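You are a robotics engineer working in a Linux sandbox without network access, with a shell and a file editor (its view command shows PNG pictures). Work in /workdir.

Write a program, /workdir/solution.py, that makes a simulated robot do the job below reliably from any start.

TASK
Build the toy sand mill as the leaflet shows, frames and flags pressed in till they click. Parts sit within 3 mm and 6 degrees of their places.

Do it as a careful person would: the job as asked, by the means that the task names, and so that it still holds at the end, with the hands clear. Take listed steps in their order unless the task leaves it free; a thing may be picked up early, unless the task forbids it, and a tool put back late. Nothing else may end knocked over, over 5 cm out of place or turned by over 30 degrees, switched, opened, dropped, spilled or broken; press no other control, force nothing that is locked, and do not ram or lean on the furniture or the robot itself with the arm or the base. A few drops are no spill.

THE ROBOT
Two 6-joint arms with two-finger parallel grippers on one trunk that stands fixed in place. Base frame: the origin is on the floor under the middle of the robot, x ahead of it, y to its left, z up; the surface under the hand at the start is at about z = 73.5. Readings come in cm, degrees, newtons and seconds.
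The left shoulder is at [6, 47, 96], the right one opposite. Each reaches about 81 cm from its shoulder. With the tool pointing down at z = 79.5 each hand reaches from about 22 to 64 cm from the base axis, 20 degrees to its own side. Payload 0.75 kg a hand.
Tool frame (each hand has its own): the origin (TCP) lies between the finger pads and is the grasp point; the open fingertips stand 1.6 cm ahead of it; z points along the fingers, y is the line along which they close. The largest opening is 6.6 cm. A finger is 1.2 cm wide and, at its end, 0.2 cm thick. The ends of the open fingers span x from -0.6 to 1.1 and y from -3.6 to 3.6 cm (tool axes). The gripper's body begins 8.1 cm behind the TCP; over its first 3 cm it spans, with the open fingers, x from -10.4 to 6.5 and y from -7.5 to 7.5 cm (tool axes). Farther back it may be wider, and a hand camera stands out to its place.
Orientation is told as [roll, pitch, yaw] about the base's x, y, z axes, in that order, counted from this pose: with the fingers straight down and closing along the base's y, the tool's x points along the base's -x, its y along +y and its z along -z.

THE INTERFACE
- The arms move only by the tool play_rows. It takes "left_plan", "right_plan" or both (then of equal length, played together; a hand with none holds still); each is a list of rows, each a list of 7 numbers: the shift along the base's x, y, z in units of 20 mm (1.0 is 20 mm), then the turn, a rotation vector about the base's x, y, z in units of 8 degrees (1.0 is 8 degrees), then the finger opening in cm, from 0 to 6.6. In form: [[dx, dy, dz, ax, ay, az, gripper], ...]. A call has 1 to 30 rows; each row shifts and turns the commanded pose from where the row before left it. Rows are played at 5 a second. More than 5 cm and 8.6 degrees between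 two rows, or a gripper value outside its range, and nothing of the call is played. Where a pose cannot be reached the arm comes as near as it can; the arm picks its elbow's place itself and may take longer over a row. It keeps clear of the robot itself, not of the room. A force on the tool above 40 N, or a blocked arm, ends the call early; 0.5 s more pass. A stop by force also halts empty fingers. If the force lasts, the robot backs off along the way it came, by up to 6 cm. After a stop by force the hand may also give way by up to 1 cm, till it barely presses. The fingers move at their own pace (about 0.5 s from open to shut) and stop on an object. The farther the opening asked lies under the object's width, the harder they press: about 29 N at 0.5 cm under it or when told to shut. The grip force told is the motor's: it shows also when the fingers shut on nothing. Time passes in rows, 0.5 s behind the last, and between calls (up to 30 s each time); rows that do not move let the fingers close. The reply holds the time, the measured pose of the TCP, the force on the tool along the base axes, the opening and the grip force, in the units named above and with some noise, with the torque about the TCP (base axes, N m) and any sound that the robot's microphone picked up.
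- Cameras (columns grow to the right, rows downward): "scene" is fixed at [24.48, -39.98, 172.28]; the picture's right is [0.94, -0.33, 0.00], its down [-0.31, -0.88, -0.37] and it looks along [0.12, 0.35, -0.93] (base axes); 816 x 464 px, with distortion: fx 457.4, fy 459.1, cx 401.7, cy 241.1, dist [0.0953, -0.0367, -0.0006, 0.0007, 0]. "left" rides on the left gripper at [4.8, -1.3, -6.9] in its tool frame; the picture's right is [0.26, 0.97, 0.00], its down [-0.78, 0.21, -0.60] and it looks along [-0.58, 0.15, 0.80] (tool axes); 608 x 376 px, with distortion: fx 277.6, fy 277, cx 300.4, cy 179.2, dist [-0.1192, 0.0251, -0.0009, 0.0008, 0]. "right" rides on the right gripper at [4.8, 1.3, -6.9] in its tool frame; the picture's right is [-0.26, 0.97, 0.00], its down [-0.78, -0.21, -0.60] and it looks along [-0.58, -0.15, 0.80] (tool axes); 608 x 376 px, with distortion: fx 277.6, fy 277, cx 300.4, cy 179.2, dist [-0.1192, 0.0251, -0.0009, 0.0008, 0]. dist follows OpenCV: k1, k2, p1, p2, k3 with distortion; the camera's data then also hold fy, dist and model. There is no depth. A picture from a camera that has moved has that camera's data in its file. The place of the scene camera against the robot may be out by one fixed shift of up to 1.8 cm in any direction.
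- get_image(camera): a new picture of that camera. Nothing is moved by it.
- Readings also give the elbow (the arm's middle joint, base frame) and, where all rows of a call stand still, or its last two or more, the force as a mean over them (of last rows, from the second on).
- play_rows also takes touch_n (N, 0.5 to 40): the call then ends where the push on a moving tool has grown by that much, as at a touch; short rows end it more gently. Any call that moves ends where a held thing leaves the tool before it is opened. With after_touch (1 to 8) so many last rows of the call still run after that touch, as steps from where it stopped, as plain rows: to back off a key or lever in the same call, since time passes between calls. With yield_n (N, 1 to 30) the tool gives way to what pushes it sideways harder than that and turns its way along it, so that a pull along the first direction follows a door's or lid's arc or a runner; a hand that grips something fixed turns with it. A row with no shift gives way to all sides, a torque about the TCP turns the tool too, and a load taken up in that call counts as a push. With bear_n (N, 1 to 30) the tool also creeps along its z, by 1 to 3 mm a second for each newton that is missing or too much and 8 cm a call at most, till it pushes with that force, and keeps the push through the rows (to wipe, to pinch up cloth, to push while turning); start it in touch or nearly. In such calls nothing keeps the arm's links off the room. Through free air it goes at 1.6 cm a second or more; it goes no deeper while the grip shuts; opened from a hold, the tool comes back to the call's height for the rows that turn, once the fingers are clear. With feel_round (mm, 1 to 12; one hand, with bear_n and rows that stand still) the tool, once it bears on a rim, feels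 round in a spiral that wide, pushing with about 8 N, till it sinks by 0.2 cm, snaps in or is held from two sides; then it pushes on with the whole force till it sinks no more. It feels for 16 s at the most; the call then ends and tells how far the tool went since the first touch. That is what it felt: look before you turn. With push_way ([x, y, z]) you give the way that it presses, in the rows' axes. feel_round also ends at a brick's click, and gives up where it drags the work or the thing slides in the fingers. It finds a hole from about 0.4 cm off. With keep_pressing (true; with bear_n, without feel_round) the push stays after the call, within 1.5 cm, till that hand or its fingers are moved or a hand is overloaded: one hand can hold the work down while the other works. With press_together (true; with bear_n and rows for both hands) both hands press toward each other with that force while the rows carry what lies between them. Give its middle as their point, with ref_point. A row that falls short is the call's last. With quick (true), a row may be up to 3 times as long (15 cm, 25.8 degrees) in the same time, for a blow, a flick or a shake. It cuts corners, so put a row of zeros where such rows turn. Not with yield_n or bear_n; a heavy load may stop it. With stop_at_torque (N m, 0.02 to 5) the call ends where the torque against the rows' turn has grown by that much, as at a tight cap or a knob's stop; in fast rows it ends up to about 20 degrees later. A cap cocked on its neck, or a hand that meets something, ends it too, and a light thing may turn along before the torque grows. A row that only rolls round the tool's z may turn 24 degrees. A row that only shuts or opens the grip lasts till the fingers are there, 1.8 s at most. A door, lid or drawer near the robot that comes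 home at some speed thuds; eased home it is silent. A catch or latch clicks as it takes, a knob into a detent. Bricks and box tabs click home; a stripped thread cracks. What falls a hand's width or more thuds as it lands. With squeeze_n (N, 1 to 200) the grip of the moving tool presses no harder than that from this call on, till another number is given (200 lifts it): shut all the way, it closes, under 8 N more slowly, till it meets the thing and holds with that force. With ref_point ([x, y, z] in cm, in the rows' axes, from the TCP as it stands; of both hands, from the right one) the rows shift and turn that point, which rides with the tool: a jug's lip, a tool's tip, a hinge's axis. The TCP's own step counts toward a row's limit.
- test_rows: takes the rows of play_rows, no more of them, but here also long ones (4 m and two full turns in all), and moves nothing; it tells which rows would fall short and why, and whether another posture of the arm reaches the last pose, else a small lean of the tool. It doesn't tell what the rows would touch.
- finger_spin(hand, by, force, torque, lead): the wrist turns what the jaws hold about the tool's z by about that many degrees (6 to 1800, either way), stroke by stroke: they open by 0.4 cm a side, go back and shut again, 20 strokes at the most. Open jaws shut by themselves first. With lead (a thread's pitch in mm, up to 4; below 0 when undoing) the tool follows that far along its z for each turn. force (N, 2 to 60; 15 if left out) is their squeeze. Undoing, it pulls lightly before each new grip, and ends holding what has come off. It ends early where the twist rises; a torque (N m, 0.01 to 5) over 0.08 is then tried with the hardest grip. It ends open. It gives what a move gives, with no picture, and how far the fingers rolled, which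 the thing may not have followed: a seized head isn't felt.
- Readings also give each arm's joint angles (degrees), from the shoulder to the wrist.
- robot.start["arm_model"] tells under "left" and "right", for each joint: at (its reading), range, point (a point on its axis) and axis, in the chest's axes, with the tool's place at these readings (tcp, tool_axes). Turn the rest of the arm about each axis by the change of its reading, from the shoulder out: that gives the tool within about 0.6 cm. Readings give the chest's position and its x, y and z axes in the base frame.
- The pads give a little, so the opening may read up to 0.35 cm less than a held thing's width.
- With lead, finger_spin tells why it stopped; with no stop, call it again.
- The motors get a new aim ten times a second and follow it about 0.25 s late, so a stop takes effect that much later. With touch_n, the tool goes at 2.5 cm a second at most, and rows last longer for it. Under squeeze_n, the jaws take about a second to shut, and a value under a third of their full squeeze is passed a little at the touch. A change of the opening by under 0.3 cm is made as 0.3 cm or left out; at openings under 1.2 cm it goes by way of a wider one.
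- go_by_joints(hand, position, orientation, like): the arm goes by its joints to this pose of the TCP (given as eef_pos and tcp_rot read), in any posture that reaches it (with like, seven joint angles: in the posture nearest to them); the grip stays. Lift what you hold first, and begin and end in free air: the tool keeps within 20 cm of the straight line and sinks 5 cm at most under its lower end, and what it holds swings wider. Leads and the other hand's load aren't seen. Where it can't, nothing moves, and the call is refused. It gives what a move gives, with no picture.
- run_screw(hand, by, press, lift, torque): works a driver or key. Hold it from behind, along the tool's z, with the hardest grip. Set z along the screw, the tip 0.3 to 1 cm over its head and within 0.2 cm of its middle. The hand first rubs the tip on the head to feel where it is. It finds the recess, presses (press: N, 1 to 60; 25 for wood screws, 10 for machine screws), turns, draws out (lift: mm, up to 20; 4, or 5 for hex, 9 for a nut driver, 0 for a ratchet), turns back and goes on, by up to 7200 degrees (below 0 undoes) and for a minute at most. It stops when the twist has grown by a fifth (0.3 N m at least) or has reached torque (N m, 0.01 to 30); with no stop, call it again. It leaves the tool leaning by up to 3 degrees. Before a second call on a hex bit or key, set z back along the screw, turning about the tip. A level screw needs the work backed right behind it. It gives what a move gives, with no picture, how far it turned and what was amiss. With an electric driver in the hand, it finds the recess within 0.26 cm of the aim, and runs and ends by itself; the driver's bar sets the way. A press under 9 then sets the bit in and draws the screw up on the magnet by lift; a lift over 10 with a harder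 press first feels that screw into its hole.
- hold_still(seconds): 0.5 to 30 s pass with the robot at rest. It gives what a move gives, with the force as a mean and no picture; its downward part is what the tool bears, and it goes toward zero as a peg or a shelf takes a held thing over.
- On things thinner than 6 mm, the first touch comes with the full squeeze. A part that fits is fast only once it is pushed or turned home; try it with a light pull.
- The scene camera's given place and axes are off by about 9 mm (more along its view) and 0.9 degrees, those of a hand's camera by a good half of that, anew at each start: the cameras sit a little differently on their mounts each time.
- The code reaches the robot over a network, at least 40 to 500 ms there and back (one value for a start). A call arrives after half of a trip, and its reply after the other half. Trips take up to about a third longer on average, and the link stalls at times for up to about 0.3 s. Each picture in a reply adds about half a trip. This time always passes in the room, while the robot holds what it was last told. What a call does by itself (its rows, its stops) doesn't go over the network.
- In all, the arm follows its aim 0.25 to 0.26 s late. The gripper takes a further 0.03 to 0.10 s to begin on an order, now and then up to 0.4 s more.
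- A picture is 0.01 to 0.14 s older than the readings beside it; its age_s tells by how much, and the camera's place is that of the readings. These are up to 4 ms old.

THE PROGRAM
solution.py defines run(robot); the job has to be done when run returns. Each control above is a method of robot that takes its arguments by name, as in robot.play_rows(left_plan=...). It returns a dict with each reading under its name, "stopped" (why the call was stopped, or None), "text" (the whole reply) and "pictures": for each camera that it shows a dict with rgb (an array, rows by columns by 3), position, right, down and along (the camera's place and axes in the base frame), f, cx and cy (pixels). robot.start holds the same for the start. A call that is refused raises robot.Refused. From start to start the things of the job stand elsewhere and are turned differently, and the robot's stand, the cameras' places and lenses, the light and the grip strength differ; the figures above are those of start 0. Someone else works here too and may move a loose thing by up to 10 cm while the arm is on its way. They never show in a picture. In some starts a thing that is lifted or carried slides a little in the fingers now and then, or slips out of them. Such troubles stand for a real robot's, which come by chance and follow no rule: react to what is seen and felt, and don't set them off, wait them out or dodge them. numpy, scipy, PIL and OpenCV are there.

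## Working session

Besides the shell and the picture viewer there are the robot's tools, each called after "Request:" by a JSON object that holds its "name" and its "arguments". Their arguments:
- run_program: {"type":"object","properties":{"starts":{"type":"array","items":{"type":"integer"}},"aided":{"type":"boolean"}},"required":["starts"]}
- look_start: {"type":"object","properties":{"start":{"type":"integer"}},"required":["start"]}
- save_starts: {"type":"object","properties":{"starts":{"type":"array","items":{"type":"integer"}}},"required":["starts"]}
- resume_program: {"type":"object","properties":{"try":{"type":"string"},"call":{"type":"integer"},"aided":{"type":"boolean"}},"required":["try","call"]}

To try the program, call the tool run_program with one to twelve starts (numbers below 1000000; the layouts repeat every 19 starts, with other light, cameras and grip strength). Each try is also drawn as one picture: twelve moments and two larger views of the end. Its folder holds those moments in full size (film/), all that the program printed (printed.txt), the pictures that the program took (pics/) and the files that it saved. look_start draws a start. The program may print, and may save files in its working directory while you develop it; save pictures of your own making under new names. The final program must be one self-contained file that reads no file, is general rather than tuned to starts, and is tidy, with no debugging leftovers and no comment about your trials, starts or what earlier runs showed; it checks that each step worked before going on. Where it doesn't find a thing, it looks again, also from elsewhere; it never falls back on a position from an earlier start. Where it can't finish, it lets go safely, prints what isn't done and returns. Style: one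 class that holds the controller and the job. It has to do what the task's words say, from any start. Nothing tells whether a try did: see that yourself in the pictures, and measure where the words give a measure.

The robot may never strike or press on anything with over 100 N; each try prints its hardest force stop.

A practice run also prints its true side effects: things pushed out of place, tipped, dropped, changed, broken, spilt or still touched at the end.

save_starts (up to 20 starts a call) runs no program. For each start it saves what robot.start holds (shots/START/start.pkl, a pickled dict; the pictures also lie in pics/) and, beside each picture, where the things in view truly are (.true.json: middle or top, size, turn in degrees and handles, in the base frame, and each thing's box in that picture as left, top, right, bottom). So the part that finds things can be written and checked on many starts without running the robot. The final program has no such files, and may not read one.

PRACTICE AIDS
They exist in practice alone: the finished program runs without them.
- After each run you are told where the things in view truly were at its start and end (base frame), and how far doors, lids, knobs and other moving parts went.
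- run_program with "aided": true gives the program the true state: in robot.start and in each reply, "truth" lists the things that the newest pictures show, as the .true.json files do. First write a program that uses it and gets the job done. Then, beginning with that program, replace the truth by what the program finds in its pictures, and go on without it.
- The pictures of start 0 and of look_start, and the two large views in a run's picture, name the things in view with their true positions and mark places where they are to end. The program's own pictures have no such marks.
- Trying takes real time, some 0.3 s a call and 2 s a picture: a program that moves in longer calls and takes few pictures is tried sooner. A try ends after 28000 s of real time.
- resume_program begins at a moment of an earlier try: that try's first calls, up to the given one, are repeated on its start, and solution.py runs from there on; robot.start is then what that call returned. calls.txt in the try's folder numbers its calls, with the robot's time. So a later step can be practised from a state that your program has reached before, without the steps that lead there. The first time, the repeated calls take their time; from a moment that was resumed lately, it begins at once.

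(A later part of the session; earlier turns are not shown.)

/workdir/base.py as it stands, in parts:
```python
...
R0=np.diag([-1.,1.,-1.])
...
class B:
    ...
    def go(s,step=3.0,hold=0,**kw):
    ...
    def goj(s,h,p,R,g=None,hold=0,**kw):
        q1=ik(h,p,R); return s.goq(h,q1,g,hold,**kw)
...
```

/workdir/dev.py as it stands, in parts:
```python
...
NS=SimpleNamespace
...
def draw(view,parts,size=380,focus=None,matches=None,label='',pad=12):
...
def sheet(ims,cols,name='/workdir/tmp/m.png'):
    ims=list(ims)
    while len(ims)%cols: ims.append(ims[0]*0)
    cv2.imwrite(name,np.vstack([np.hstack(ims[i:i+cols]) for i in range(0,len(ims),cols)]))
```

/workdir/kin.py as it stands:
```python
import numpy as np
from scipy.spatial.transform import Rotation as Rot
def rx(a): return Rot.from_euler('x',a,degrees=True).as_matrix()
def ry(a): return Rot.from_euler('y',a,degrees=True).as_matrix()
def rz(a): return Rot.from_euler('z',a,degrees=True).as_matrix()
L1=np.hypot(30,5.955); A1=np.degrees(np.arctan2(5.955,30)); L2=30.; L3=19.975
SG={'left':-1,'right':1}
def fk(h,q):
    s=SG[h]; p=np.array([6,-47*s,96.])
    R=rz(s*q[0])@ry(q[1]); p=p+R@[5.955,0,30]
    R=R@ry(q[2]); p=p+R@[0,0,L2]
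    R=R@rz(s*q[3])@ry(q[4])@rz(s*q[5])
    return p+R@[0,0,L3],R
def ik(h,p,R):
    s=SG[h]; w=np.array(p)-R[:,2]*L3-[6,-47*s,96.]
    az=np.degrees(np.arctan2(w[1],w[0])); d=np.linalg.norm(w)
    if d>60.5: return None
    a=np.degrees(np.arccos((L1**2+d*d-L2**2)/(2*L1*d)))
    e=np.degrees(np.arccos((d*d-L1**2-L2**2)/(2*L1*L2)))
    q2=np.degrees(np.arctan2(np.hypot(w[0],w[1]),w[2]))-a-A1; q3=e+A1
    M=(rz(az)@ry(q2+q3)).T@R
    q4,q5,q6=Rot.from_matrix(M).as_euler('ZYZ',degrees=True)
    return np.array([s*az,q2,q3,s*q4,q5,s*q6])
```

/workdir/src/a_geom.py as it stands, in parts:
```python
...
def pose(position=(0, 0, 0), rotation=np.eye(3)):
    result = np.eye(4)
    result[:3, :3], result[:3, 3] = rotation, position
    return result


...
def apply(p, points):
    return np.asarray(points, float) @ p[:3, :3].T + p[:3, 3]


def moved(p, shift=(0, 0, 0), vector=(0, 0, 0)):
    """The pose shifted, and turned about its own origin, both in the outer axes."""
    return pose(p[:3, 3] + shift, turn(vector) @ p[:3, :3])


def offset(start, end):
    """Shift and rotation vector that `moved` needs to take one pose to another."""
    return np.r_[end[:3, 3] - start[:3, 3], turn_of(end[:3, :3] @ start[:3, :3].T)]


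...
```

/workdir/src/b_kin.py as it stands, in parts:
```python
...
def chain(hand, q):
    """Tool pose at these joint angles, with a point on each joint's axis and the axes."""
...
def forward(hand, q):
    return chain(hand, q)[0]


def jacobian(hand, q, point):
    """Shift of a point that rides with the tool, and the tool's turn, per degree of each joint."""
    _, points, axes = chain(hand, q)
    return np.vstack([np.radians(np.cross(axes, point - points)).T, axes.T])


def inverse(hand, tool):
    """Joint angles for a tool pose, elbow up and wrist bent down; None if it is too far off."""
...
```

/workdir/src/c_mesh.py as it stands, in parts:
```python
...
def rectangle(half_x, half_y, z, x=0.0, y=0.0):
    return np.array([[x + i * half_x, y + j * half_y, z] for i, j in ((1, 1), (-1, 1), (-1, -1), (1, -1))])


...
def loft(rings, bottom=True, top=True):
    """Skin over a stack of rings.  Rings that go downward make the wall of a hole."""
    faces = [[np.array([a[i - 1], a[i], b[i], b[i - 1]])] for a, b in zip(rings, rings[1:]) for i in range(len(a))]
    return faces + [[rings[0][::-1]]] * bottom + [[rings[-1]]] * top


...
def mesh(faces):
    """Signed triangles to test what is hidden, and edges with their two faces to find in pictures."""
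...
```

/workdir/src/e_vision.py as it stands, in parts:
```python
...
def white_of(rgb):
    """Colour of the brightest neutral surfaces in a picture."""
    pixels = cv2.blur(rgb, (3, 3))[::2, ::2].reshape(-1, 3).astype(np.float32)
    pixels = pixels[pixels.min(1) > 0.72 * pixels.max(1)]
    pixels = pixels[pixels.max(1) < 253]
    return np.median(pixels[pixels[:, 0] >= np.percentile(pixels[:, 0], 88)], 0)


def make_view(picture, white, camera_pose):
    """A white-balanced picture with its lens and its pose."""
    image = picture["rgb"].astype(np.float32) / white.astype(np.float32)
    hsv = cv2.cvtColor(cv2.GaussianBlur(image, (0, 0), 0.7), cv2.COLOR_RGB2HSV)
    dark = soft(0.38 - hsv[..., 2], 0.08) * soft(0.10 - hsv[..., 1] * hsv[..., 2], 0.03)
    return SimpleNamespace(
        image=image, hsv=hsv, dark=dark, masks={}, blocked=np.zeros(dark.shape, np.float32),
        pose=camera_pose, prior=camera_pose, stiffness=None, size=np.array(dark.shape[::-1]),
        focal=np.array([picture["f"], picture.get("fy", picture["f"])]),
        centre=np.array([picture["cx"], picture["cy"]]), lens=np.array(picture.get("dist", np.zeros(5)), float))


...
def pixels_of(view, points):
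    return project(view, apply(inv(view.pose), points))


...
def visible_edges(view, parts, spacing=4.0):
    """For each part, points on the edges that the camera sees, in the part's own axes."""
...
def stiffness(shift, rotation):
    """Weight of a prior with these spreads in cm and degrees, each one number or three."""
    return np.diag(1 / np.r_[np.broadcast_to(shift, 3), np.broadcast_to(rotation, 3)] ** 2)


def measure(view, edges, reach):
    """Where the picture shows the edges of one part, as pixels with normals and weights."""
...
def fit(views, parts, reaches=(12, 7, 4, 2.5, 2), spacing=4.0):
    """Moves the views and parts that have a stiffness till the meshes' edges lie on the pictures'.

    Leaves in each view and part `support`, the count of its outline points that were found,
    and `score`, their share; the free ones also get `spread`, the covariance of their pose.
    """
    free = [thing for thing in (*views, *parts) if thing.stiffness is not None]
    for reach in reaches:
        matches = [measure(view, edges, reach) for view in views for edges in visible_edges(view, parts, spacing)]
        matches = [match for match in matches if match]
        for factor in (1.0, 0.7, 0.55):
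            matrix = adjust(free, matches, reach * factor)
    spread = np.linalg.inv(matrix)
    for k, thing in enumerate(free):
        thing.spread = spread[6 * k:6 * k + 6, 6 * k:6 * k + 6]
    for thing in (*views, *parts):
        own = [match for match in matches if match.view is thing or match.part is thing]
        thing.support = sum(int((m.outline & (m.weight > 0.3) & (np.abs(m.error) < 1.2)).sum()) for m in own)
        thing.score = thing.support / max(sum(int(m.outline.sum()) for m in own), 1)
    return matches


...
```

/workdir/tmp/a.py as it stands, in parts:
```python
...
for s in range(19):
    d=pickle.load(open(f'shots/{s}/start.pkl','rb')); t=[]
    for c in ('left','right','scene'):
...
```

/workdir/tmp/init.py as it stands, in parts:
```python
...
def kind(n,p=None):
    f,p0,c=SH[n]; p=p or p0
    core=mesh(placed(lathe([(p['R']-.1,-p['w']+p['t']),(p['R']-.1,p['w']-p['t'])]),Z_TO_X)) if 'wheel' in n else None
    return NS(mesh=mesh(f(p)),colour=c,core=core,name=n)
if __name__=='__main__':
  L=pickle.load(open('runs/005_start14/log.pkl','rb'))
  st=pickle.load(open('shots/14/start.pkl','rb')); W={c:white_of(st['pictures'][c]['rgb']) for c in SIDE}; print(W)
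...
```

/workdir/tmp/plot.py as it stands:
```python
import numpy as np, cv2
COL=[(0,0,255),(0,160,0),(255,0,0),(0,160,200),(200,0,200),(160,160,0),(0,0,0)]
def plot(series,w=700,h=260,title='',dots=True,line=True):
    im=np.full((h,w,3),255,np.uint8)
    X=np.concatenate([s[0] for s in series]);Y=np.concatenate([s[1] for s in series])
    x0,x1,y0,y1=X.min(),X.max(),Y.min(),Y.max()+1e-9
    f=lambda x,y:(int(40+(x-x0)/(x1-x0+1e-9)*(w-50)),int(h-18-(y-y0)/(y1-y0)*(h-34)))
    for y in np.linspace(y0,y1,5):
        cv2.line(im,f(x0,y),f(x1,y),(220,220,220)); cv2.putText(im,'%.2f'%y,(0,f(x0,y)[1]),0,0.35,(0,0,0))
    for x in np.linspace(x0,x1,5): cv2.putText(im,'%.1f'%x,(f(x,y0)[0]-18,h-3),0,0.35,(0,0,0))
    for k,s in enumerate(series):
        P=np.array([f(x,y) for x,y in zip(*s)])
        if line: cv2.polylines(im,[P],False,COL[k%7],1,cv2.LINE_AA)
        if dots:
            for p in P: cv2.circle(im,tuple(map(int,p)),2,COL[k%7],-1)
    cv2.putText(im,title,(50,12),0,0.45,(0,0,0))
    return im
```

View /workdir/tmp/m.png

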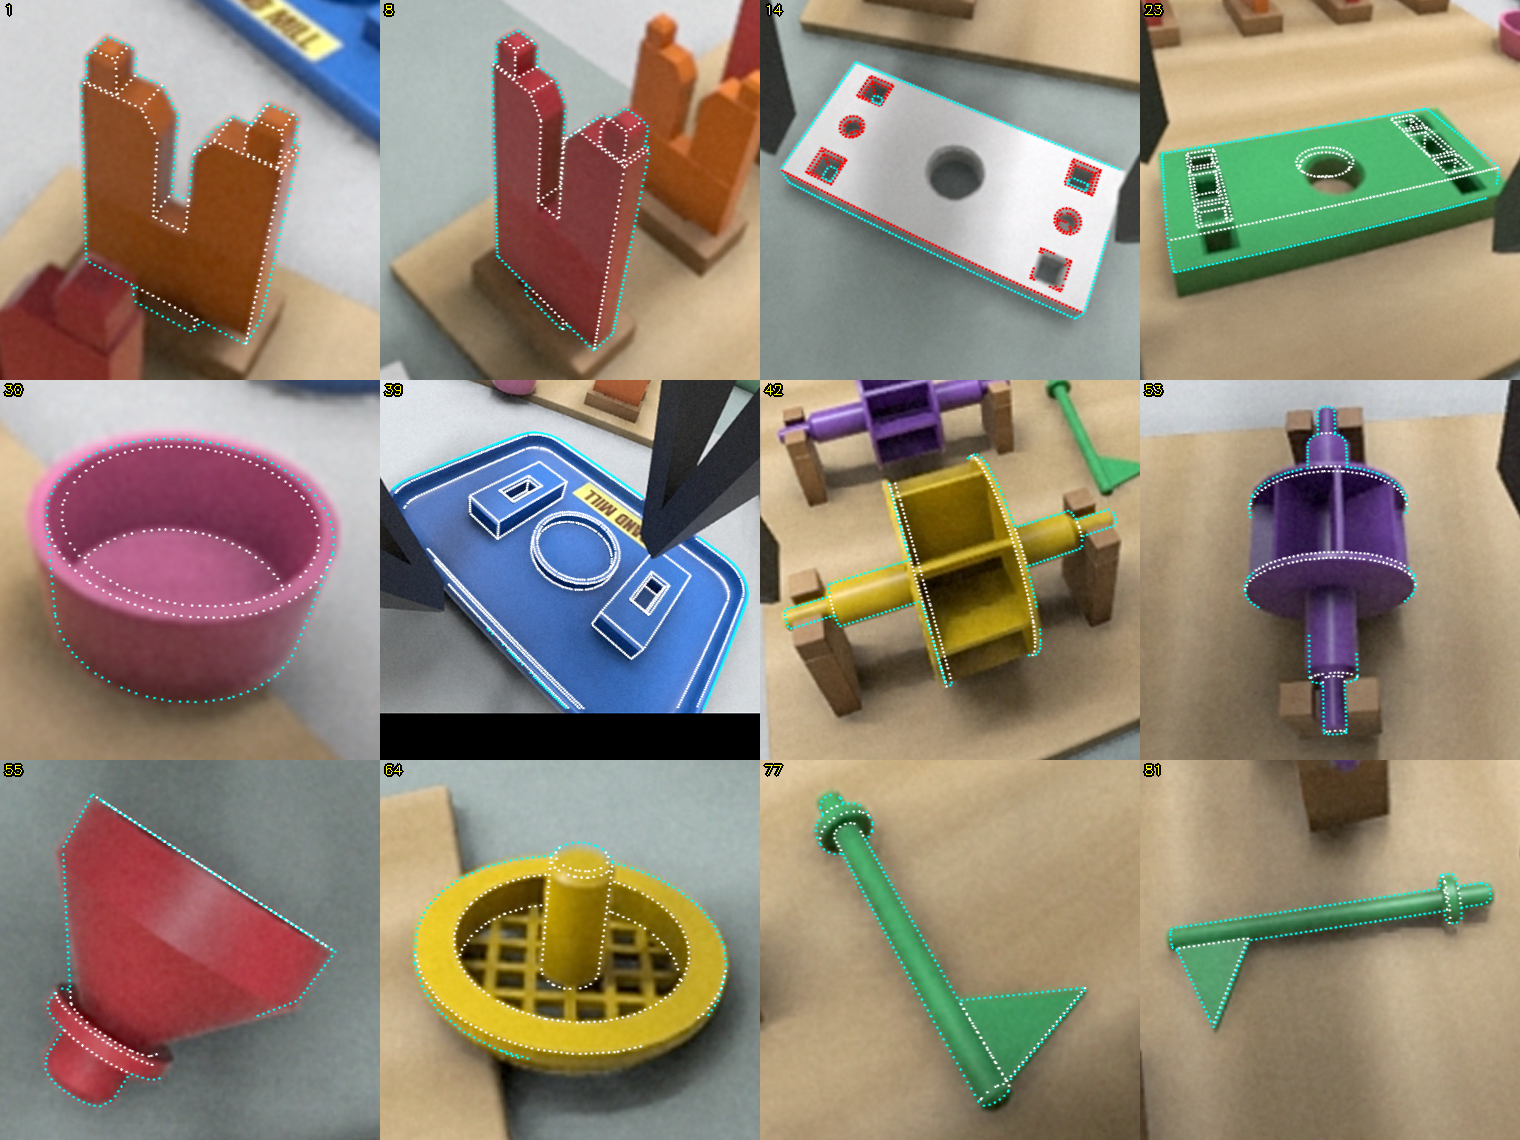

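```bash
cd /workdir; python3 - <<'E'
s=open('src/e_vision.py').read()
s=s.replace("image=image, hsv=hsv, dark=dark, masks={},","image=image, hsv=hsv, masks={\"black\": dark},")
open('src/e_vision.py','w').write(s)
E
cat >> shapes.py <<'E'
def fingers(p,width):
    f=[]
    for s in (1,-1):
        rings=[]
        for z,xa,xb,yi,t in ((-1.6,p['xa1'],p['xb1'],p['y1'],p['t1']),(p['z'],p['xa'],p['xb'],p['y'],p['t'])):
            rings.append(rectangle((xb-xa)/2,t/2,z,(xa+xb)/2,s*(width/2*p['k']+yi+t/2)))
        f+=loft(rings)
    return f
FG=dict(z=1.6,xa=-.35,xb=.85,y=0.,t=.2,xa1=-1.4,xb1=1.9,y1=.1,t1=1.2,k=1.)
E
cat > tmp/pfit.py <<'E'
import sys; sys.path.insert(0,'/workdir')
from init import *
def attach(m,pts):
    d=m.end-m.start; t=np.clip(((pts[:,None]-m.start)*d).sum(2)/(d*d).sum(1),0,1)
    e=norm(m.start+t[...,None]*d-pts[:,None],axis=2).argmin(1); return e,t[np.arange(len(pts)),e][:,None]
def pfit(obs,p,mk,reaches,sig=.15,fixed=(),filt=None):
    # obs: list of (view, group, partpose, arg); group has pose/prior/stiffness (camera)
    keys=[k for k in p if k not in fixed]; p0=dict(p); G=list({id(o[1]):o[1] for o in obs}.values()); n=len(keys)
    for reach in reaches:
        A=np.zeros((n+6*len(G),)*2); b=np.zeros(len(A)); A[:n,:n]=np.eye(n)/sig**2; b[:n]=[(p0[k]-p[k])/sig**2 for k in keys]
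        for i,g in enumerate(G):
            s=slice(n+6*i,n+6*i+6); A[s,s]=g.stiffness; b[s]=g.stiffness@offset(g.pose,g.prior)
        cache={}; errs=[]
        for v,g,pp,arg in obs:
            if arg not in cache: cache[arg]=(mk(p,arg),[mk(dict(p,**{k:p[k]+.003}),arg).mesh for k in keys])
            k,ms=cache[arg]; v.pose=g.pose; part=NS(kind=k,pose=pp); v.part=part
            E=visible_edges(v,[part],2.5)[0]
            if filt:
                kp=filt(E.points); E=NS(part=part,points=E.points[kp],along=E.along[kp],rim=E.rim[kp],outline=E.outline[kp])
            m=measure(v,E,reach)
            if not m: continue
            e,t=attach(k.mesh,m.points); w=apply(pp,m.points)
            px=pixels_of(v,w[None]+np.vstack([0*Z,.01*np.eye(3)])[:,None]); sl=((px[1:]-px[0])*m.normals).sum(2).T/.01
            J=np.zeros((len(w),len(A)))
            for j,mm in enumerate(ms): J[:,j]=((apply(pp,mm.start[e]*(1-t)+mm.end[e]*t)-w)*sl).sum(1)/.003
            i=[id(x) for x in G].index(id(g)); J[:,n+6*i:n+6*i+6]=-np.c_[sl,np.radians(np.cross(w-v.pose[:3,3],sl))]
            sc=reach*.6; wt=m.weight/(1+(m.error/sc)**2)**2/sc**2
            A+=J.T@(wt[:,None]*J); b+=J.T@(wt*m.error); errs.append(np.median(np.abs(m.error[m.weight>.3])))
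        d=np.linalg.solve(A,b)
        for j,k in enumerate(keys): p[k]+=d[j]
        for i,g in enumerate(G): g.pose=moved(g.pose,*d[n+6*i:n+6*i+6].reshape(2,3))
    sd=np.sqrt(np.diag(np.linalg.inv(A)))
    print(' '.join(f'{k}={p[k]:.3f}({sd[j]:.2f})' for j,k in enumerate(keys)),'| err',np.round(errs,2))
    return p
MOUNT={h:pose([4.8,1.3*s,-6.9],(lambda U,_,V:U@V)(*np.linalg.svd(np.array([[-.2565*s,.9665,0],[-.7756,-.2059*s,-.5967],[-.5767,-.1531*s,.8025]]).T))) for h,s in SIDE.items()}
if __name__=='__main__':
    obs=[]; GR={}
    for s in range(19):
        st=pickle.load(open(f'shots/{s}/start.pkl','rb'))
        for c in SIDE:
            W=white_of(st['pictures'][c]['rgb']); g=GR[s,c]=NS(pose=MOUNT[c],prior=MOUNT[c],stiffness=stiffness(.2,.25),W=W)
            obs.append((make_view(st['pictures'][c],W,g.pose),g,np.eye(4),round(st[c+'_width'],2)))
    L=pickle.load(open('runs/005_start14/log.pkl','rb'))
    for tag,c,o,last,cmd in L:
        if tag=='fingers':
            print(last[c+'_width'],last[c+'_grasp_force'],end='; ')
            obs.append((make_view(o['pictures'][c],GR[14,c].W,MOUNT[c]),GR[14,c],np.eye(4),last[c+'_width']))
    mk=lambda p,w:NS(mesh=mesh(fingers(p,w)),colour='black',core=None)
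    p=pfit(obs,dict(FG),mk,[25,20,15,10,10,7,7,5,4,4,3,3,2,2,2],sig=.3,filt=lambda P:P[:,2]>-1.5)
    for c in SIDE:
        O=np.array([offset(g.prior,g.pose) for k,g in GR.items() if k[1]==c]); print(c,O.mean(0),O.std(0),np.abs(O).max(0),O[14])
    pickle.dump((p,{k:g.pose for k,g in GR.items()}),open('tmp/fing.pkl','wb'))
    sheet([draw(o[0],[o[0].part],500) for o in (obs[0],obs[3],obs[11],obs[-7],obs[-2],obs[-1])],3)
E
sed -i 's/v.dark>/v.masks["black"]>/' tmp/init.py; python3 tmp/pfit.py
```

```text
6.6 0.1; 5.0 0.1; 3.5 0.1; 2.0 0.0; 0.0 25.8; 6.6 0.0; 5.0 0.1; 3.5 0.0; 2.0 0.1; 0.0 26.1; z=0.904(0.14) xa=0.312(0.08) xb=1.232(0.07) y=-0.000(0.00) t=0.051(0.01) xa1=-0.555(0.12) xb1=1.702(0.05) y1=0.231(0.01) t1=1.023(0.06) k=0.896(0.02) | err [0.13 0.1  0.13 0.12 0.14 0.08 0.1  0.09 0.11 0.14 0.09 0.11 0.11 0.11 0.12 0.11 0.09 0.11 0.14 0.07 0.13 0.11 0.13 0.1  0.13 0.08 0.09 0.11 0.1  0.11 0.1  0.09 0.1
 0.1  0.11 0.09 0.15 0.26 0.13 0.18 0.14 0.24 1.03 0.13 0.15 0.1  0.13 1.31]
left [-0.02  0.02 -0.   -0.01 -0.01 -0.05] [0.27 0.23 0.32 0.15 0.1  0.23] [0.7  0.65 0.76 0.35 0.29 0.5 ] [-0.7   0.19  0.04  0.02  0.29  0.03]
right [-0.02 -0.21  0.03 -0.02  0.    0.12] [0.33 0.28 0.45 0.15 0.11 0.29] [0.84 0.94 1.05 0.3  0.32 0.69] [-0.19 -0.94  0.34 -0.04  0.32  0.69]
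```

View /workdir/tmp/m.png

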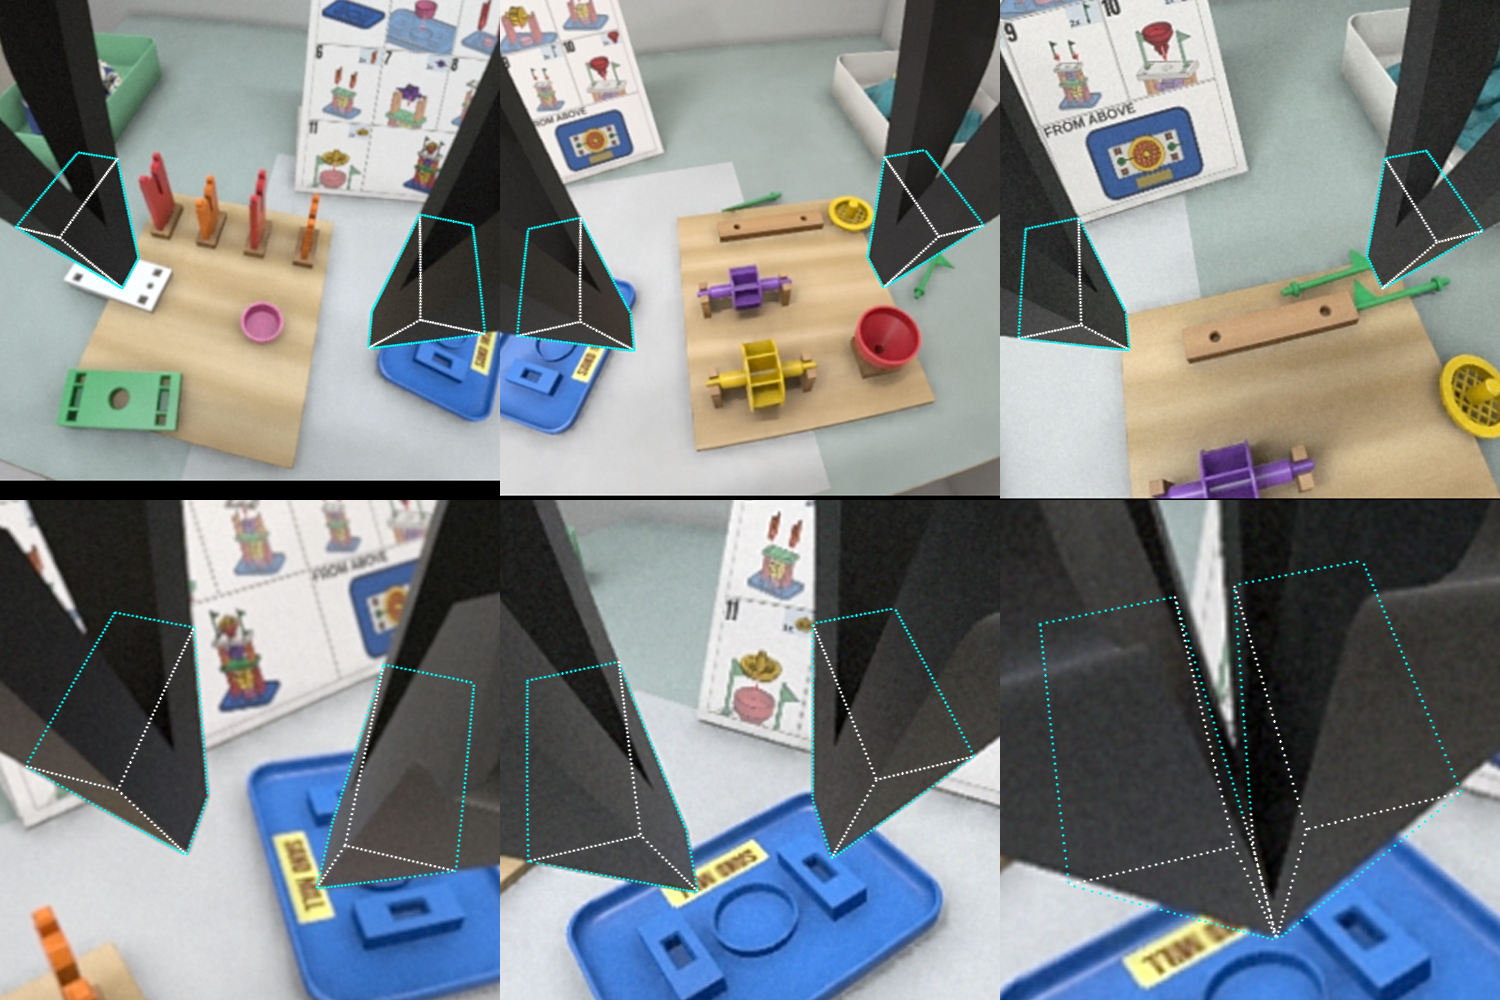

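```bash
cd /workdir; sed -i "s/if tag=='fingers':/if tag=='fingers' and last[c+'_width']>1:/; s/sig=.3,filt/sig=.3,fixed=('k',),filt/; s/stiffness(.2,.25)/stiffness(.3,.3)/" tmp/pfit.py; python3 tmp/pfit.py | cut -c1-250 | grep -v '^ '
cat > tmp/pf2.py <<'E'
from pfit import *
L=pickle.load(open('runs/005_start14/log.pkl','rb')); I=pickle.load(open('tmp/init.pkl','rb')); fp,GR=pickle.load(open('tmp/fing.pkl','rb'))
st=pickle.load(open('shots/14/start.pkl','rb')); W={c:white_of(st['pictures'][c]['rgb']) for c in SIDE}
def rd(last,c): return pose(last[c+'_eef_pos'],Rotation.from_euler('xyz',last[c+'_tcp_rot'],degrees=True).as_matrix()@DOWN)
V={}
for i,name,c,pp,vp,sc in I:
    v=make_view(L[i][2]['pictures'][c],W[c],vp); v.q=inverse(c,rd(L[i][3],c)); v.c=c; v.name=name; v.pp=pp; v.i=i; V[i]=v; v.sc=sc
for c in SIDE:
    m=np.median([v.masks['black'] for v in V.values() if v.c==c],0); m=cv2.dilate((m>.5).astype(np.float32),np.ones((7,7)))
    for v in V.values():
        if v.c==c: v.blocked=m
P={n:dict(SH[n][1]) for n in SH}
from scipy.optimize import least_squares
for it in range(3):
    for c in SIDE:
        vs=[v for v in V.values() if v.c==c and v.sc>.6]
        def res(x):
            r=[]
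            for v in vs:
                cam=forward(c,v.q+x[:6])@GR[14,c]; p=cam@inv(v.pose)@v.pp; r.append(offset(v.pp,p)*[5,5,5,1,1,1])
            return np.concatenate(r+[x*.1])
        s=least_squares(res,np.zeros(6),loss='soft_l1'); r=res(s.x)[:-6].reshape(-1,6)/[5,5,5,1,1,1]
        print(c,len(vs),s.x,np.median(np.abs(r),0)*1.48)
        for v in V.values():
            if v.c==c: v.prior=forward(c,v.q+s.x)@GR[14,c]
    if it==2: break
    for n in SH:
        vs=[v for v in V.values() if v.name==n]; k=kind(n,P[n])
        for v in vs:
            v.pose=v.prior; v.stiffness=stiffness(.4,1.); fit([v],[NS(kind=k,pose=v.pp,stiffness=None)],(12,7,5,4,3))
        if it: print(n,end=': ')
        so=sys.stdout
        if not it: sys.stdout=open('/dev/null','w')
        filt=(lambda X:X[:,2]>-.01) if 'frame' in n else None
        pfit([(v,v,v.pp,0) for v in vs],P[n],lambda p,a:kind(n,p),[4,4,3,3,2,2,1.5,1.5] if not it else [3,2,1.5,1.5,1,1],sig=.1,filt=filt); sys.stdout=so
        for v in vs: v.part.stiffness=None; fit([v],[v.part],(2,)); v.sc=v.score
pickle.dump(P,open('tmp/P.pkl','wb')); pickle.dump([(v.i,v.c,v.name,v.q,v.pose,v.pp,v.sc,v.spread,L[v.i][3],L[v.i][4]) for v in V.values()],open('tmp/poses.pkl','wb'))
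sheet([draw(V[i],[V[i].part],label=str(i)) for i in (2,9,16,23,30,35,42,49,55,57,64,70)],4)
E
python3 tmp/pf2.py
```

```text
6.6 0.1; 5.0 0.1; 3.5 0.1; 2.0 0.0; 6.6 0.0; 5.0 0.1; 3.5 0.0; 2.0 0.1; z=1.772(0.05) xa=-0.174(0.05) xb=0.826(0.05) y=-0.000(0.00) t=0.149(0.01) xa1=-1.360(0.05) xb1=1.493(0.05) y1=0.321(0.01) t1=1.328(0.02) | err [0.1  0.05 0.11 0.08 0.12 0.06 0.07
left [ 0.01 -0.13 -0.04 -0.03  0.   -0.02] [0.3  0.26 0.36 0.19 0.16 0.24] [0.75 0.87 0.88 0.42 0.3  0.61] [-0.75  0.06  0.01 -0.02  0.28  0.05]
right [-0.   -0.08  0.03 -0.07 -0.    0.12] [0.38 0.31 0.58 0.16 0.16 0.28] [0.96 0.9  1.5  0.37 0.4  0.7 ] [-0.19 -0.9   0.34 -0.02  0.4   0.7 ]
left 28 [ 0.82 -0.53  0.46 -2.91  0.42 -2.53] [0.16 0.15 0.13 1.08 1.14 0.46]
right 46 [ 0.33  0.   -0.35 -1.57  1.12 -0.17] [0.16 0.14 0.2  1.27 1.22 1.05]
left 28 [ 0.88 -0.24 -0.04 -3.09  0.88 -2.71] [0.18 0.13 0.12 0.51 0.36 0.24]
right 47 [ 0.36  0.1  -0.45 -1.58  1.22 -0.39] [0.11 0.09 0.16 0.54 0.42 0.65]
basin: i0=0.500(0.10) i1=0.092(0.01) z1=0.234(0.02) r=2.035(0.01) h=1.271(0.00) w=0.194(0.00) fl=0.392(0.00) sx=4.188(0.00) bx=1.084(0.00) by=2.565(0.00) hx=0.544(0.00) hy=1.034(0.00) c=-0.001(0.00) cz=-0.019(0.00) hz=0.484(0.02) ro=2.139(0.00) ri=2.125(0.00) rz=0.911(0.00) | err [0.26 0.36 0.34 0.32 0.35 0.34]
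red frame: ph=0.907(0.01) py=1.774(0.01) pw=0.335(0.00) px=0.350(0.00) pc=0.123(0.01) pz=0.220(0.02) tw=0.850(0.10) td=0.900(0.10) tx=0.350(0.10) tc=0.100(0.10) tz=0.200(0.10) mw=0.781(0.01) md=0.638(0.03) sw=0.387(0.01) H=8.077(0.05) sz=4.476(0.08) | err [0.15 0.15 0.14 0.28 0.16 0.23 0.19]
orange frame: ph=0.913(0.01) py=1.767(0.01) pw=0.339(0.00) px=0.338(0.00) pc=0.114(0.01) pz=0.236(0.02) tw=0.850(0.10) td=0.900(0.10) tx=0.350(0.10) tc=0.100(0.10) tz=0.200(0.10) mw=0.769(0.01) md=0.650(0.03) sw=0.388(0.01) H=5.851(0.04) sz=2.597(0.03) | err [0.17 0.11 0.15 0.17 0.27 0.19 0.28]
green deck: c=-0.037(0.01) cz=0.153(0.10) a=0.564(0.01) b=0.562(0.01) x=4.211(0.00) y=1.757(0.00) r=1.244(0.02) rc=-0.193(0.02) z=0.040(0.02) sa=0.586(0.01) sb=1.081(0.01) | err [0.09 0.26 0.14 0.11 0.1  0.13 0.12]
white deck: c=0.066(0.00) cz=0.114(0.01) a=0.447(0.00) b=0.449(0.00) x=4.205(0.00) y=1.750(0.00) r=0.978(0.01) rc=0.062(0.01) z=0.162(0.03) fr=0.374(0.01) fx=4.209(0.00) | err [0.15 0.17 0.16 0.12 0.14 0.15 0.13]
cup: r0=1.778(0.01) r1=1.861(0.00) r2=1.623(0.01) z=0.318(0.01) | err [0.1  0.1  0.12 0.09 0.1  0.1  0.11]
yellow wheel: ra=0.305(0.00) rh=0.650(0.00) hl=3.635(0.01) w=1.246(0.00) t=0.001(0.00) R=3.000(0.01) | err [0.22 0.2  0.24 0.23 0.23 0.2  0.22]
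purple wheel: ra=0.312(0.00) rh=0.657(0.00) hl=3.495(0.01) w=1.237(0.00) t=0.000(0.00) R=2.294(0.01) | err [0.22 0.17 0.2  0.21 0.19 0.22 0.13]
funnel: sl=1.040(0.01) rs0=0.760(0.01) rs=0.858(0.01) rc=1.397(0.01) ch=0.423(0.01) rn=0.869(0.01) rk=2.904(0.01) kz=2.718(0.01) kz2=2.850(0.10) t=0.001(0.00) t2=0.200(0.10) | err [0.2  0.33 0.14 0.28 0.13 0.37 0.24]
sieve: d=0.783(0.01) r0=2.372(0.01) r1=2.550(0.10) t=0.296(0.01) ri=2.180(0.00) ri0=2.379(0.01) rk=0.619(0.00) c=0.005(0.01) | err [0.12 0.51 0.2  0.51 0.44 0.31 0.51]
flag: pl=0.914(0.01) rp=0.296(0.00) rc=0.603(0.01) ch=0.374(0.01) r=0.289(0.00) z0=5.446(0.01) z1=6.374(0.01) z2=7.354(0.01) x=2.723(0.02) t=0.012(0.00) | err [0.12 0.26 0.28 0.17 0.24 0.29 0.21 0.11 0.1  0.26 0.16 0.15 0.14 0.19]
left 28 [ 0.89 -0.16 -0.14 -3.11  0.97 -2.79] [0.17 0.13 0.13 0.51 0.37 0.22]
right 46 [ 0.36  0.15 -0.54 -1.61  1.29 -0.45] [0.11 0.08 0.14 0.58 0.43 0.55]
```

View /workdir/tmp/m.png

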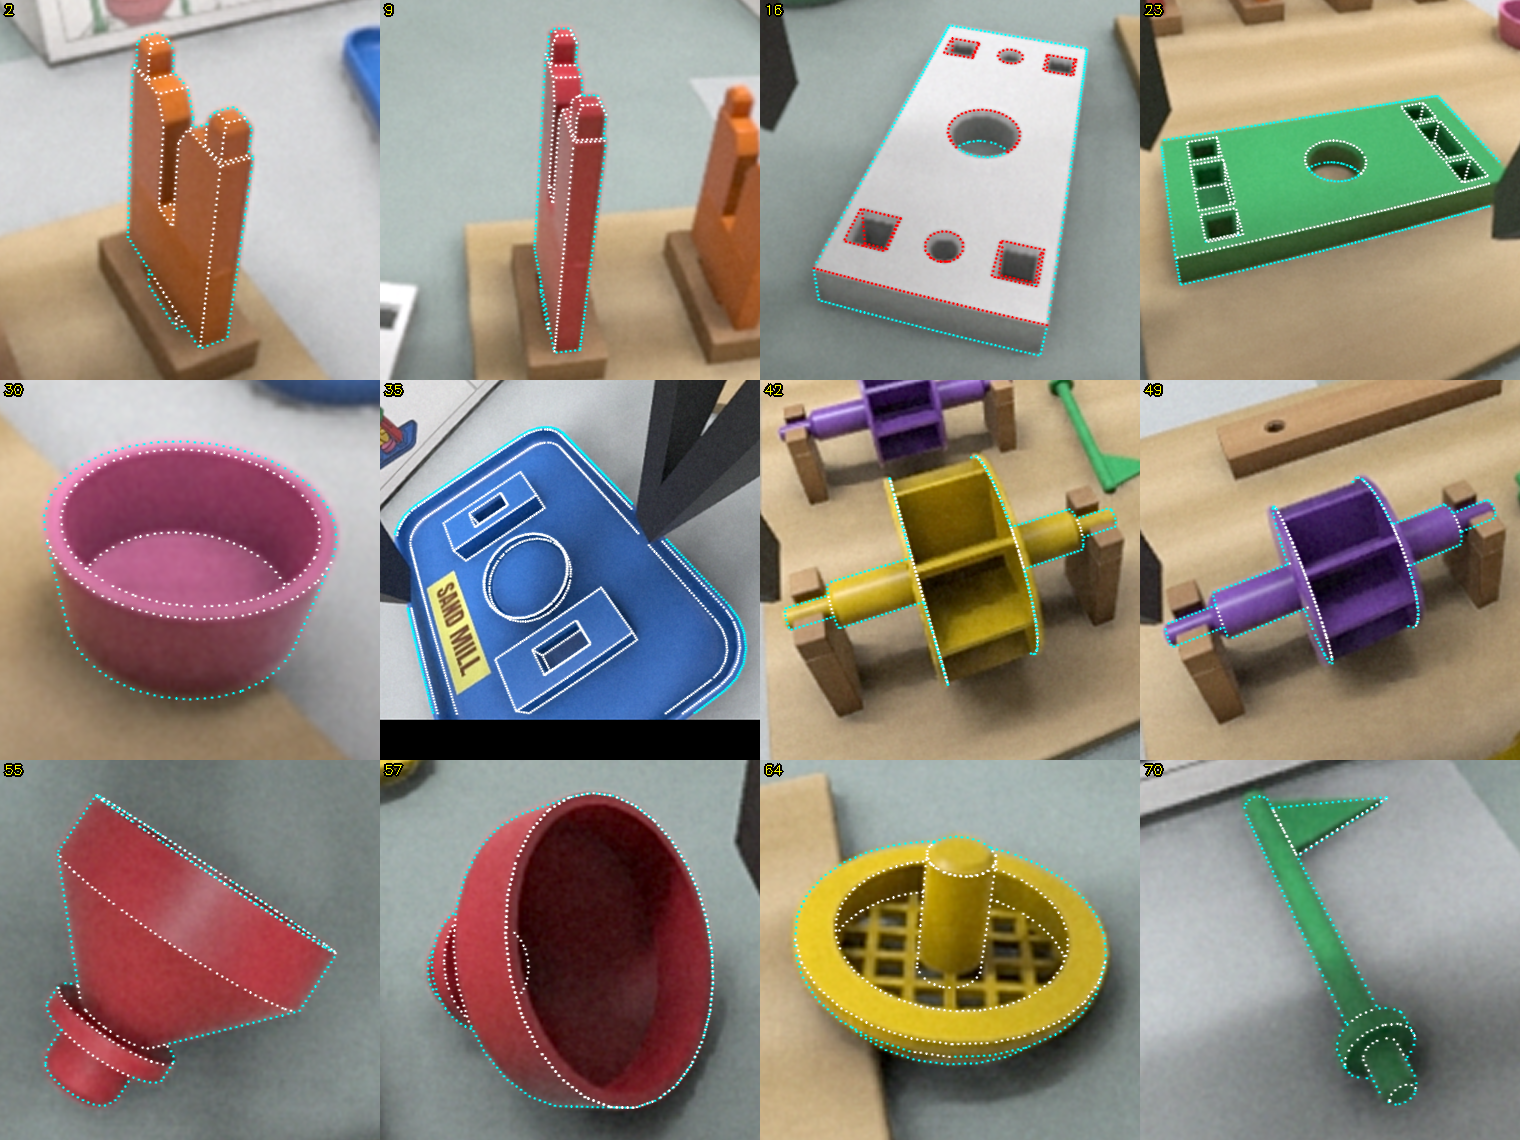

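```bash
cd /workdir; cat > tmp/a.py <<'E'
from pfit import *
from plot import plot
ims=[]
for r in ('006_start1','006_start2'):
    D=pickle.load(open(f'runs/{r}/log.pkl','rb')); T=[];E=[]
    for d in D:
        J=jacobian('left',d[2],np.array(d[3])); J[:3]=np.degrees(J[:3])/100
        T.append(J.T@np.r_[d[5],d[6]]); E.append(d[2]-d[1])
    T,E=np.array(T),np.array(E)
    for j in range(6):
        c=np.polyfit(E[:,j],T[:,j],1); print(j,c.round(3),'res',np.std(T[:,j]-np.polyval(c,E[:,j])).round(3),'range',T[:,j].min().round(2),T[:,j].max().round(2),end=' | ')
        if r[-1]=='1': ims.append(plot([(E[:,j],T[:,j])],400,220,str(j)))
    print()
sheet(ims,3)
Ps=pickle.load(open('tmp/poses.pkl','rb')); fp,GR=pickle.load(open('tmp/fing.pkl','rb'))
from scipy.optimize import least_squares
def grav(c,q,com):
    T,P,A=chain(c,q); m=[(0.9,apply(T,com),6),(0.7,(P[2]+P[3])/2,3),(0.8,(P[1]+P[2]*2)/3,2)]
    return np.array([sum(w*9.81*np.cross((p-P[j])/100,-Z)@A[j] for w,p,n in m if j<n) for j in range(6)])
for c in SIDE:
    vs=[p for p in Ps if p[1]==c and p[6]>.6]; names=sorted({(p[2],round(p[5][0,3])) for p in vs})
    G=[grav(c,p[3],[-1,0,-12]) for p in vs]; S=[np.tanh((inverse(c,pose(*p[9][c]))-p[3])/.3) for p in vs]
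    print(c,'grav range',np.min(G,0),np.max(G,0))
    for mode in ('off','mount','flex','sign','both','dir'):
        def res(x):
            r=[]
            for p,g,s in zip(vs,G,S):
                dq=x[:6]+(x[12:18]*g if mode in('flex','both') else 0)+(x[18:24]*np.tanh(g/.03) if mode in('sign','both') else 0)+(x[18:24]*s if mode=='dir' else 0)
                k=24+6*names.index((p[2],round(p[5][0,3]))); D=moved(p[5],x[k:k+3],x[k+3:k+6])@inv(p[5])
                cam=forward(c,p[3]+dq)@(moved(GR[14,c],x[6:9],x[9:12]) if mode!='off' else GR[14,c])
                I=np.linalg.inv(np.linalg.inv(np.linalg.inv(p[7])-stiffness(.4,1.)*.99)*.3+np.diag([.02]*3+[.1]*3)**2)
                r.append(np.linalg.cholesky(I).T@offset(D@p[4],cam))
            return np.concatenate(r+[x[:6]*.3,x[6:9]*5,x[9:12]*3,x[12:24]*.5,x[24:]*np.tile([20,20,20,2,2,2],len(names))])
        s=least_squares(res,np.zeros(24+6*len(names)),loss='soft_l1',max_nfev=12); print(' ',mode,'%.0f'%s.cost,s.x[:6],s.x[6:12],s.x[12:18],s.x[18:24])
E
python3 tmp/a.py
```

```text
0 [ 0.53 -0.04] res 0.285 range -0.78 0.7 | 1 [ 1.16 -0.12] res 0.691 range -1.83 2.33 | 2 [3.39 1.66] res 1.194 range -3.26 3.52 | 3 [ 0.08 -0.03] res 0.093 range -0.26 0.21 | 4 [ 1.84 -2.55] res 0.721 range -2.15 2.05 | 5 [0.05 0.02] res 0.039 range -0.1 0.09 | 
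0 [0.69 0.07] res 0.304 range -0.83 0.76 | 1 [ 1.14 -0.38] res 0.718 range -2.01 2.56 | 2 [3.   1.89] res 1.307 range -2.44 3.39 | 3 [ 0.04 -0.  ] res 0.091 range -0.22 0.3 | 4 [ 1.2  -1.49] res 0.827 range -1.71 2.11 | 5 [0.02 0.01] res 0.037 range -0.09 0.09 | 
left grav range [ 0.    4.63  2.49 -0.18 -0.1  -0.  ] [0.   9.4  3.69 0.16 0.37 0.01]
  off 161 [ 0.75 -0.55  0.6  -2.86  0.35 -2.71] [ 0. -0.  0. -0.  0. -0.] [ 0.  0. -0.  0.  0.  0.] [-0. -0.  0. -0. -0. -0.]
  mount 146 [ 0.7  -0.05  0.25 -2.83  0.53 -1.58] [ 0.06  0.06 -0.29 -0.06  0.03  1.29] [-0. -0. -0. -0.  0.  0.] [-0. -0. -0.  0.  0.  0.]
  flex 234 [ 0.76  0.2   0.06 -2.79  0.4  -1.63] [ 0.05  0.03 -0.29 -0.31  0.14  1.6 ] [-0.   -0.03  0.07 -0.05  0.16 -0.  ] [-0. -0. -0.  0.  0. -0.]
  sign 139 [ 0.68  0.01  0.02 -2.86  0.61 -1.58] [ 0.06  0.06 -0.24 -0.05  0.08  1.31] [-0.  0. -0.  0. -0.  0.] [ 0.    0.01  0.02 -0.07  0.11 -0.08]
  both 159 [ 0.72  0.14  0.01 -2.77  0.43 -1.44] [ 0.07  0.02 -0.31 -0.29  0.12  1.4 ] [-0.   -0.03  0.04 -0.04  0.07 -0.  ] [-0.    0.14  0.01 -0.14  0.07 -0.05]
  dir 183 [ 0.79  0.06  0.13 -3.02  0.66 -1.56] [ 0.09  0.1  -0.32 -0.07  0.02  1.46] [ 0. -0.  0. -0.  0. -0.] [-0.05 -0.02  0.06 -0.22  0.09  0.26]
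right grav range [ 0.    2.68  2.09 -0.18 -0.1  -0.02] [0.   9.95 3.83 0.16 0.37 0.03]
  off 467 [ 0.3  -0.08  0.   -1.46  0.86 -0.52] [-0.  0.  0. -0. -0. -0.] [-0. -0.  0.  0. -0. -0.] [-0.  0.  0.  0. -0. -0.]
  mount 316 [ 0.37  0.51 -0.65 -1.49  1.35 -0.12] [-0.01  0.03 -0.31  0.02  0.22 -0.01] [-0.  0. -0.  0. -0.  0.] [ 0. -0.  0. -0.  0.  0.]
  flex 297 [ 0.31  0.61  0.21 -1.49  1.34 -0.21] [-0.01  0.02 -0.27  0.01  0.25 -0.01] [ 0.    0.   -0.33 -0.59 -0.05  0.47] [ 0. -0.  0.  0.  0.  0.]
  sign 310 [ 0.34  0.29 -0.43 -1.47  1.25 -0.14] [-0.01  0.03 -0.22 -0.02  0.22 -0.01] [-0. -0.  0.  0. -0. -0.] [ 0.    0.1  -0.15 -0.04  0.09  0.08]
  both 296 [ 0.31  0.44  0.18 -1.47  1.31 -0.22] [-0.02  0.02 -0.27  0.    0.25 -0.01] [ 0.    0.   -0.34 -1.19 -0.2   0.25] [0.   0.16 0.07 0.08 0.03 0.02]
  dir 342 [ 0.3   0.24 -0.38 -1.41  1.12 -0.18] [ 0.04  0.01 -0.17  0.05  0.16 -0.11] [ 0. -0.  0.  0.  0. -0.] [ 0.1   0.    0.03  0.06 -0.04  0.04]
```

View /workdir/tmp/m.png

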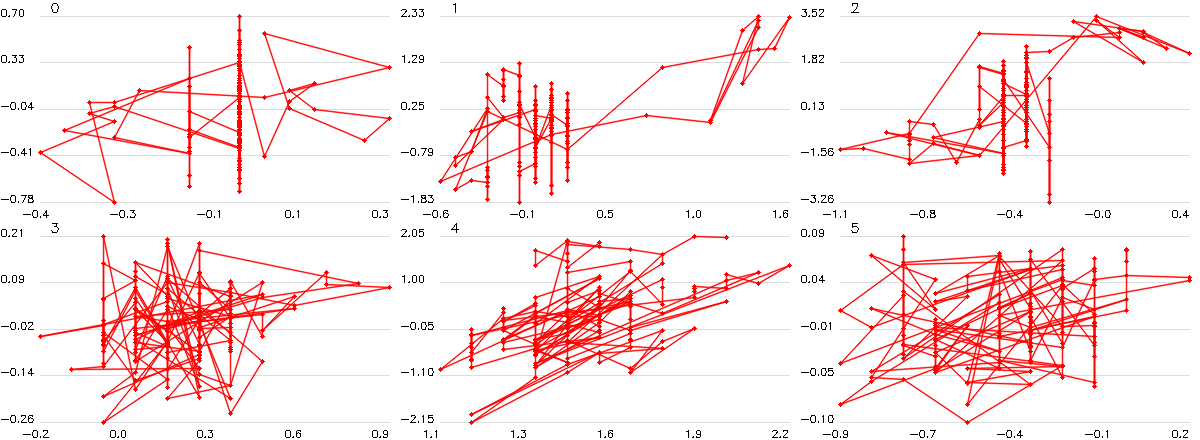

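```bash
cd /workdir; cat > e4.py <<'E'
def run(robot):
    b=B(robot); D=[]; F=open('out.txt','w')
    for h in SG: b.cmd[h]=(b.cmd[h][0],R0)
    b.go(right=([35,-30,103],R0),left=([35,25,103],R0))
    h='left'
    R=rz(-55)@ry(-20)@R0
    def rec(tag):
        o=b.last; D.append((tag,b.cmd[h],{k:v for k,v in o.items() if k not in('pictures','truth')}))
    b.goj(h,[35,-2,84],R,0); rec('go')
    for i in range(12): b.go(left=(b.cmd[h][0],)); rec('zero')
    for i in range(6): b.go(left=(b.cmd[h][0],),hold=3); rec('zero4')
    for i in range(12): b.go(left=(b.cmd[h][0]+[0,0,.004*(-1)**i],)); rec('tiny')
    for i in range(5): b.last=robot.hold_still(seconds=.5); rec('hold')
    for i in range(5): b.go(right=(b.cmd['right'][0]+[0,0,.2],)); rec('other')
    for i in range(12): b.go(left=(b.cmd[h][0]+[0,0,-.2],)); rec('down')
    for i in range(12): b.go(left=(b.cmd[h][0]+[0,0,-.2],),hold=1); rec('downh')
    for i in range(30):
        o=b.go(left=(b.cmd[h][0]+[0,0,-.3],)); rec('press')
        if o['stopped'] or o[h+'_wrist_force'][2]>28: break
    for i in range(10): o=b.go(left=(b.cmd[h][0]+[0,0,.5],)); rec('up')
    b.last=robot.play_rows(left_plan=[[0]*7]*15,bear_n=15,push_way=[0,0,-1]); rec('bear'); print(b.last['text'],file=F)
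    for i in range(3): b.go(left=(b.cmd[h][0],)); rec('zero')
    for i in range(6): o=b.go(left=(b.cmd[h][0]+[0,0,.5],)); rec('up')
    b.last=robot.play_rows(left_plan=[[0,0,-.1,0,0,0,0]]*25,touch_n=5); rec('touch'); print(b.last['text'],file=F)
    for i in range(3): b.go(left=(b.cmd[h][0],)); rec('zero')
    for i in range(3): o=b.go(left=(b.cmd[h][0]+[0,0,1],)); rec('up')
    pickle.dump(D,open('log.pkl','wb')); F.close()
E
cat base.py kin.py e4.py > solution.py
```

```text
(no output)
```

Request:
{"name": "run_program", "arguments": {"starts": [14], "aided": true}}

```text
start 14: the program ran to its end; ended at 111 s after 112 calls; force stops 0; side effects: none; picture: runs/007_start14/film.png
truly, at the start (base frame, cm): blue mill basin middle [54.8, -2.2, 74.3], turned 158.0 degrees; pink catch cup middle [44.2, 12.3, 75.3], turned -45.0 degrees; large yellow wheel middle [31.9, -26.4, 78.1], turned -79.0 degrees; green mill deck middle [37.4, 28.0, 75.0], turned -94.0 degrees; small purple wheel middle [41.2, -24.5, 77.4], turned -79.0 degrees; white mill deck middle [49.8, 40.6, 74.1], turned 167.0 degrees; red mill funnel middle [36.1, -46.2, 75.4], turned 21.0 degrees; yellow mill sieve middle [50.3, -41.3, 75.3], turned -180.0 degrees; tall red frame middle [53.0, 32.2, 79.6], turned -90.0 degrees; tall red frame middle [53.0, 20.6, 79.6], turned -90.0 degrees; short orange frame middle [53.0, 26.4, 78.5], turned -90.0 degrees; short orange frame middle [53.0, 14.8, 78.5], turned -90.0 degrees; green flag middle [64.7, -22.0, 73.9], turned -88.0 degrees; green flag middle [41.5, -33.3, 74.8], turned -86.0 degrees; frame board middle [44.0, 23.5, 74.5], turned -90.0 degrees; wheel board middle [42.1, -29.2, 76.0], turned -79.0 degrees
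truly, at the end (base frame, cm): blue mill basin middle [54.8, -2.2, 74.3], turned 158.0 degrees; pink catch cup middle [44.2, 12.3, 75.3], turned -45.0 degrees; large yellow wheel middle [31.9, -26.4, 78.1], turned -79.0 degrees; green mill deck middle [37.4, 28.0, 75.0], turned -94.0 degrees; small purple wheel middle [41.2, -24.5, 77.4], turned -79.0 degrees; white mill deck middle [49.8, 40.6, 74.1], turned 167.0 degrees; red mill funnel middle [36.1, -46.2, 75.4], turned 21.0 degrees; yellow mill sieve middle [50.3, -41.3, 75.3], turned -180.0 degrees; tall red frame middle [53.0, 32.2, 79.6], turned -90.0 degrees; tall red frame middle [53.0, 20.6, 79.6], turned -90.0 degrees; short orange frame middle [53.0, 26.4, 78.5], turned -90.0 degrees; short orange frame middle [53.0, 14.8, 78.5], turned -90.0 degrees; green flag middle [64.7, -22.0, 73.9], turned -88.0 degrees; green flag middle [41.5, -33.3, 74.8], turned -86.0 degrees; frame board middle [44.0, 23.5, 74.5], turned -90.0 degrees; wheel board middle [42.1, -29.2, 76.0], turned -79.0 degrees
```

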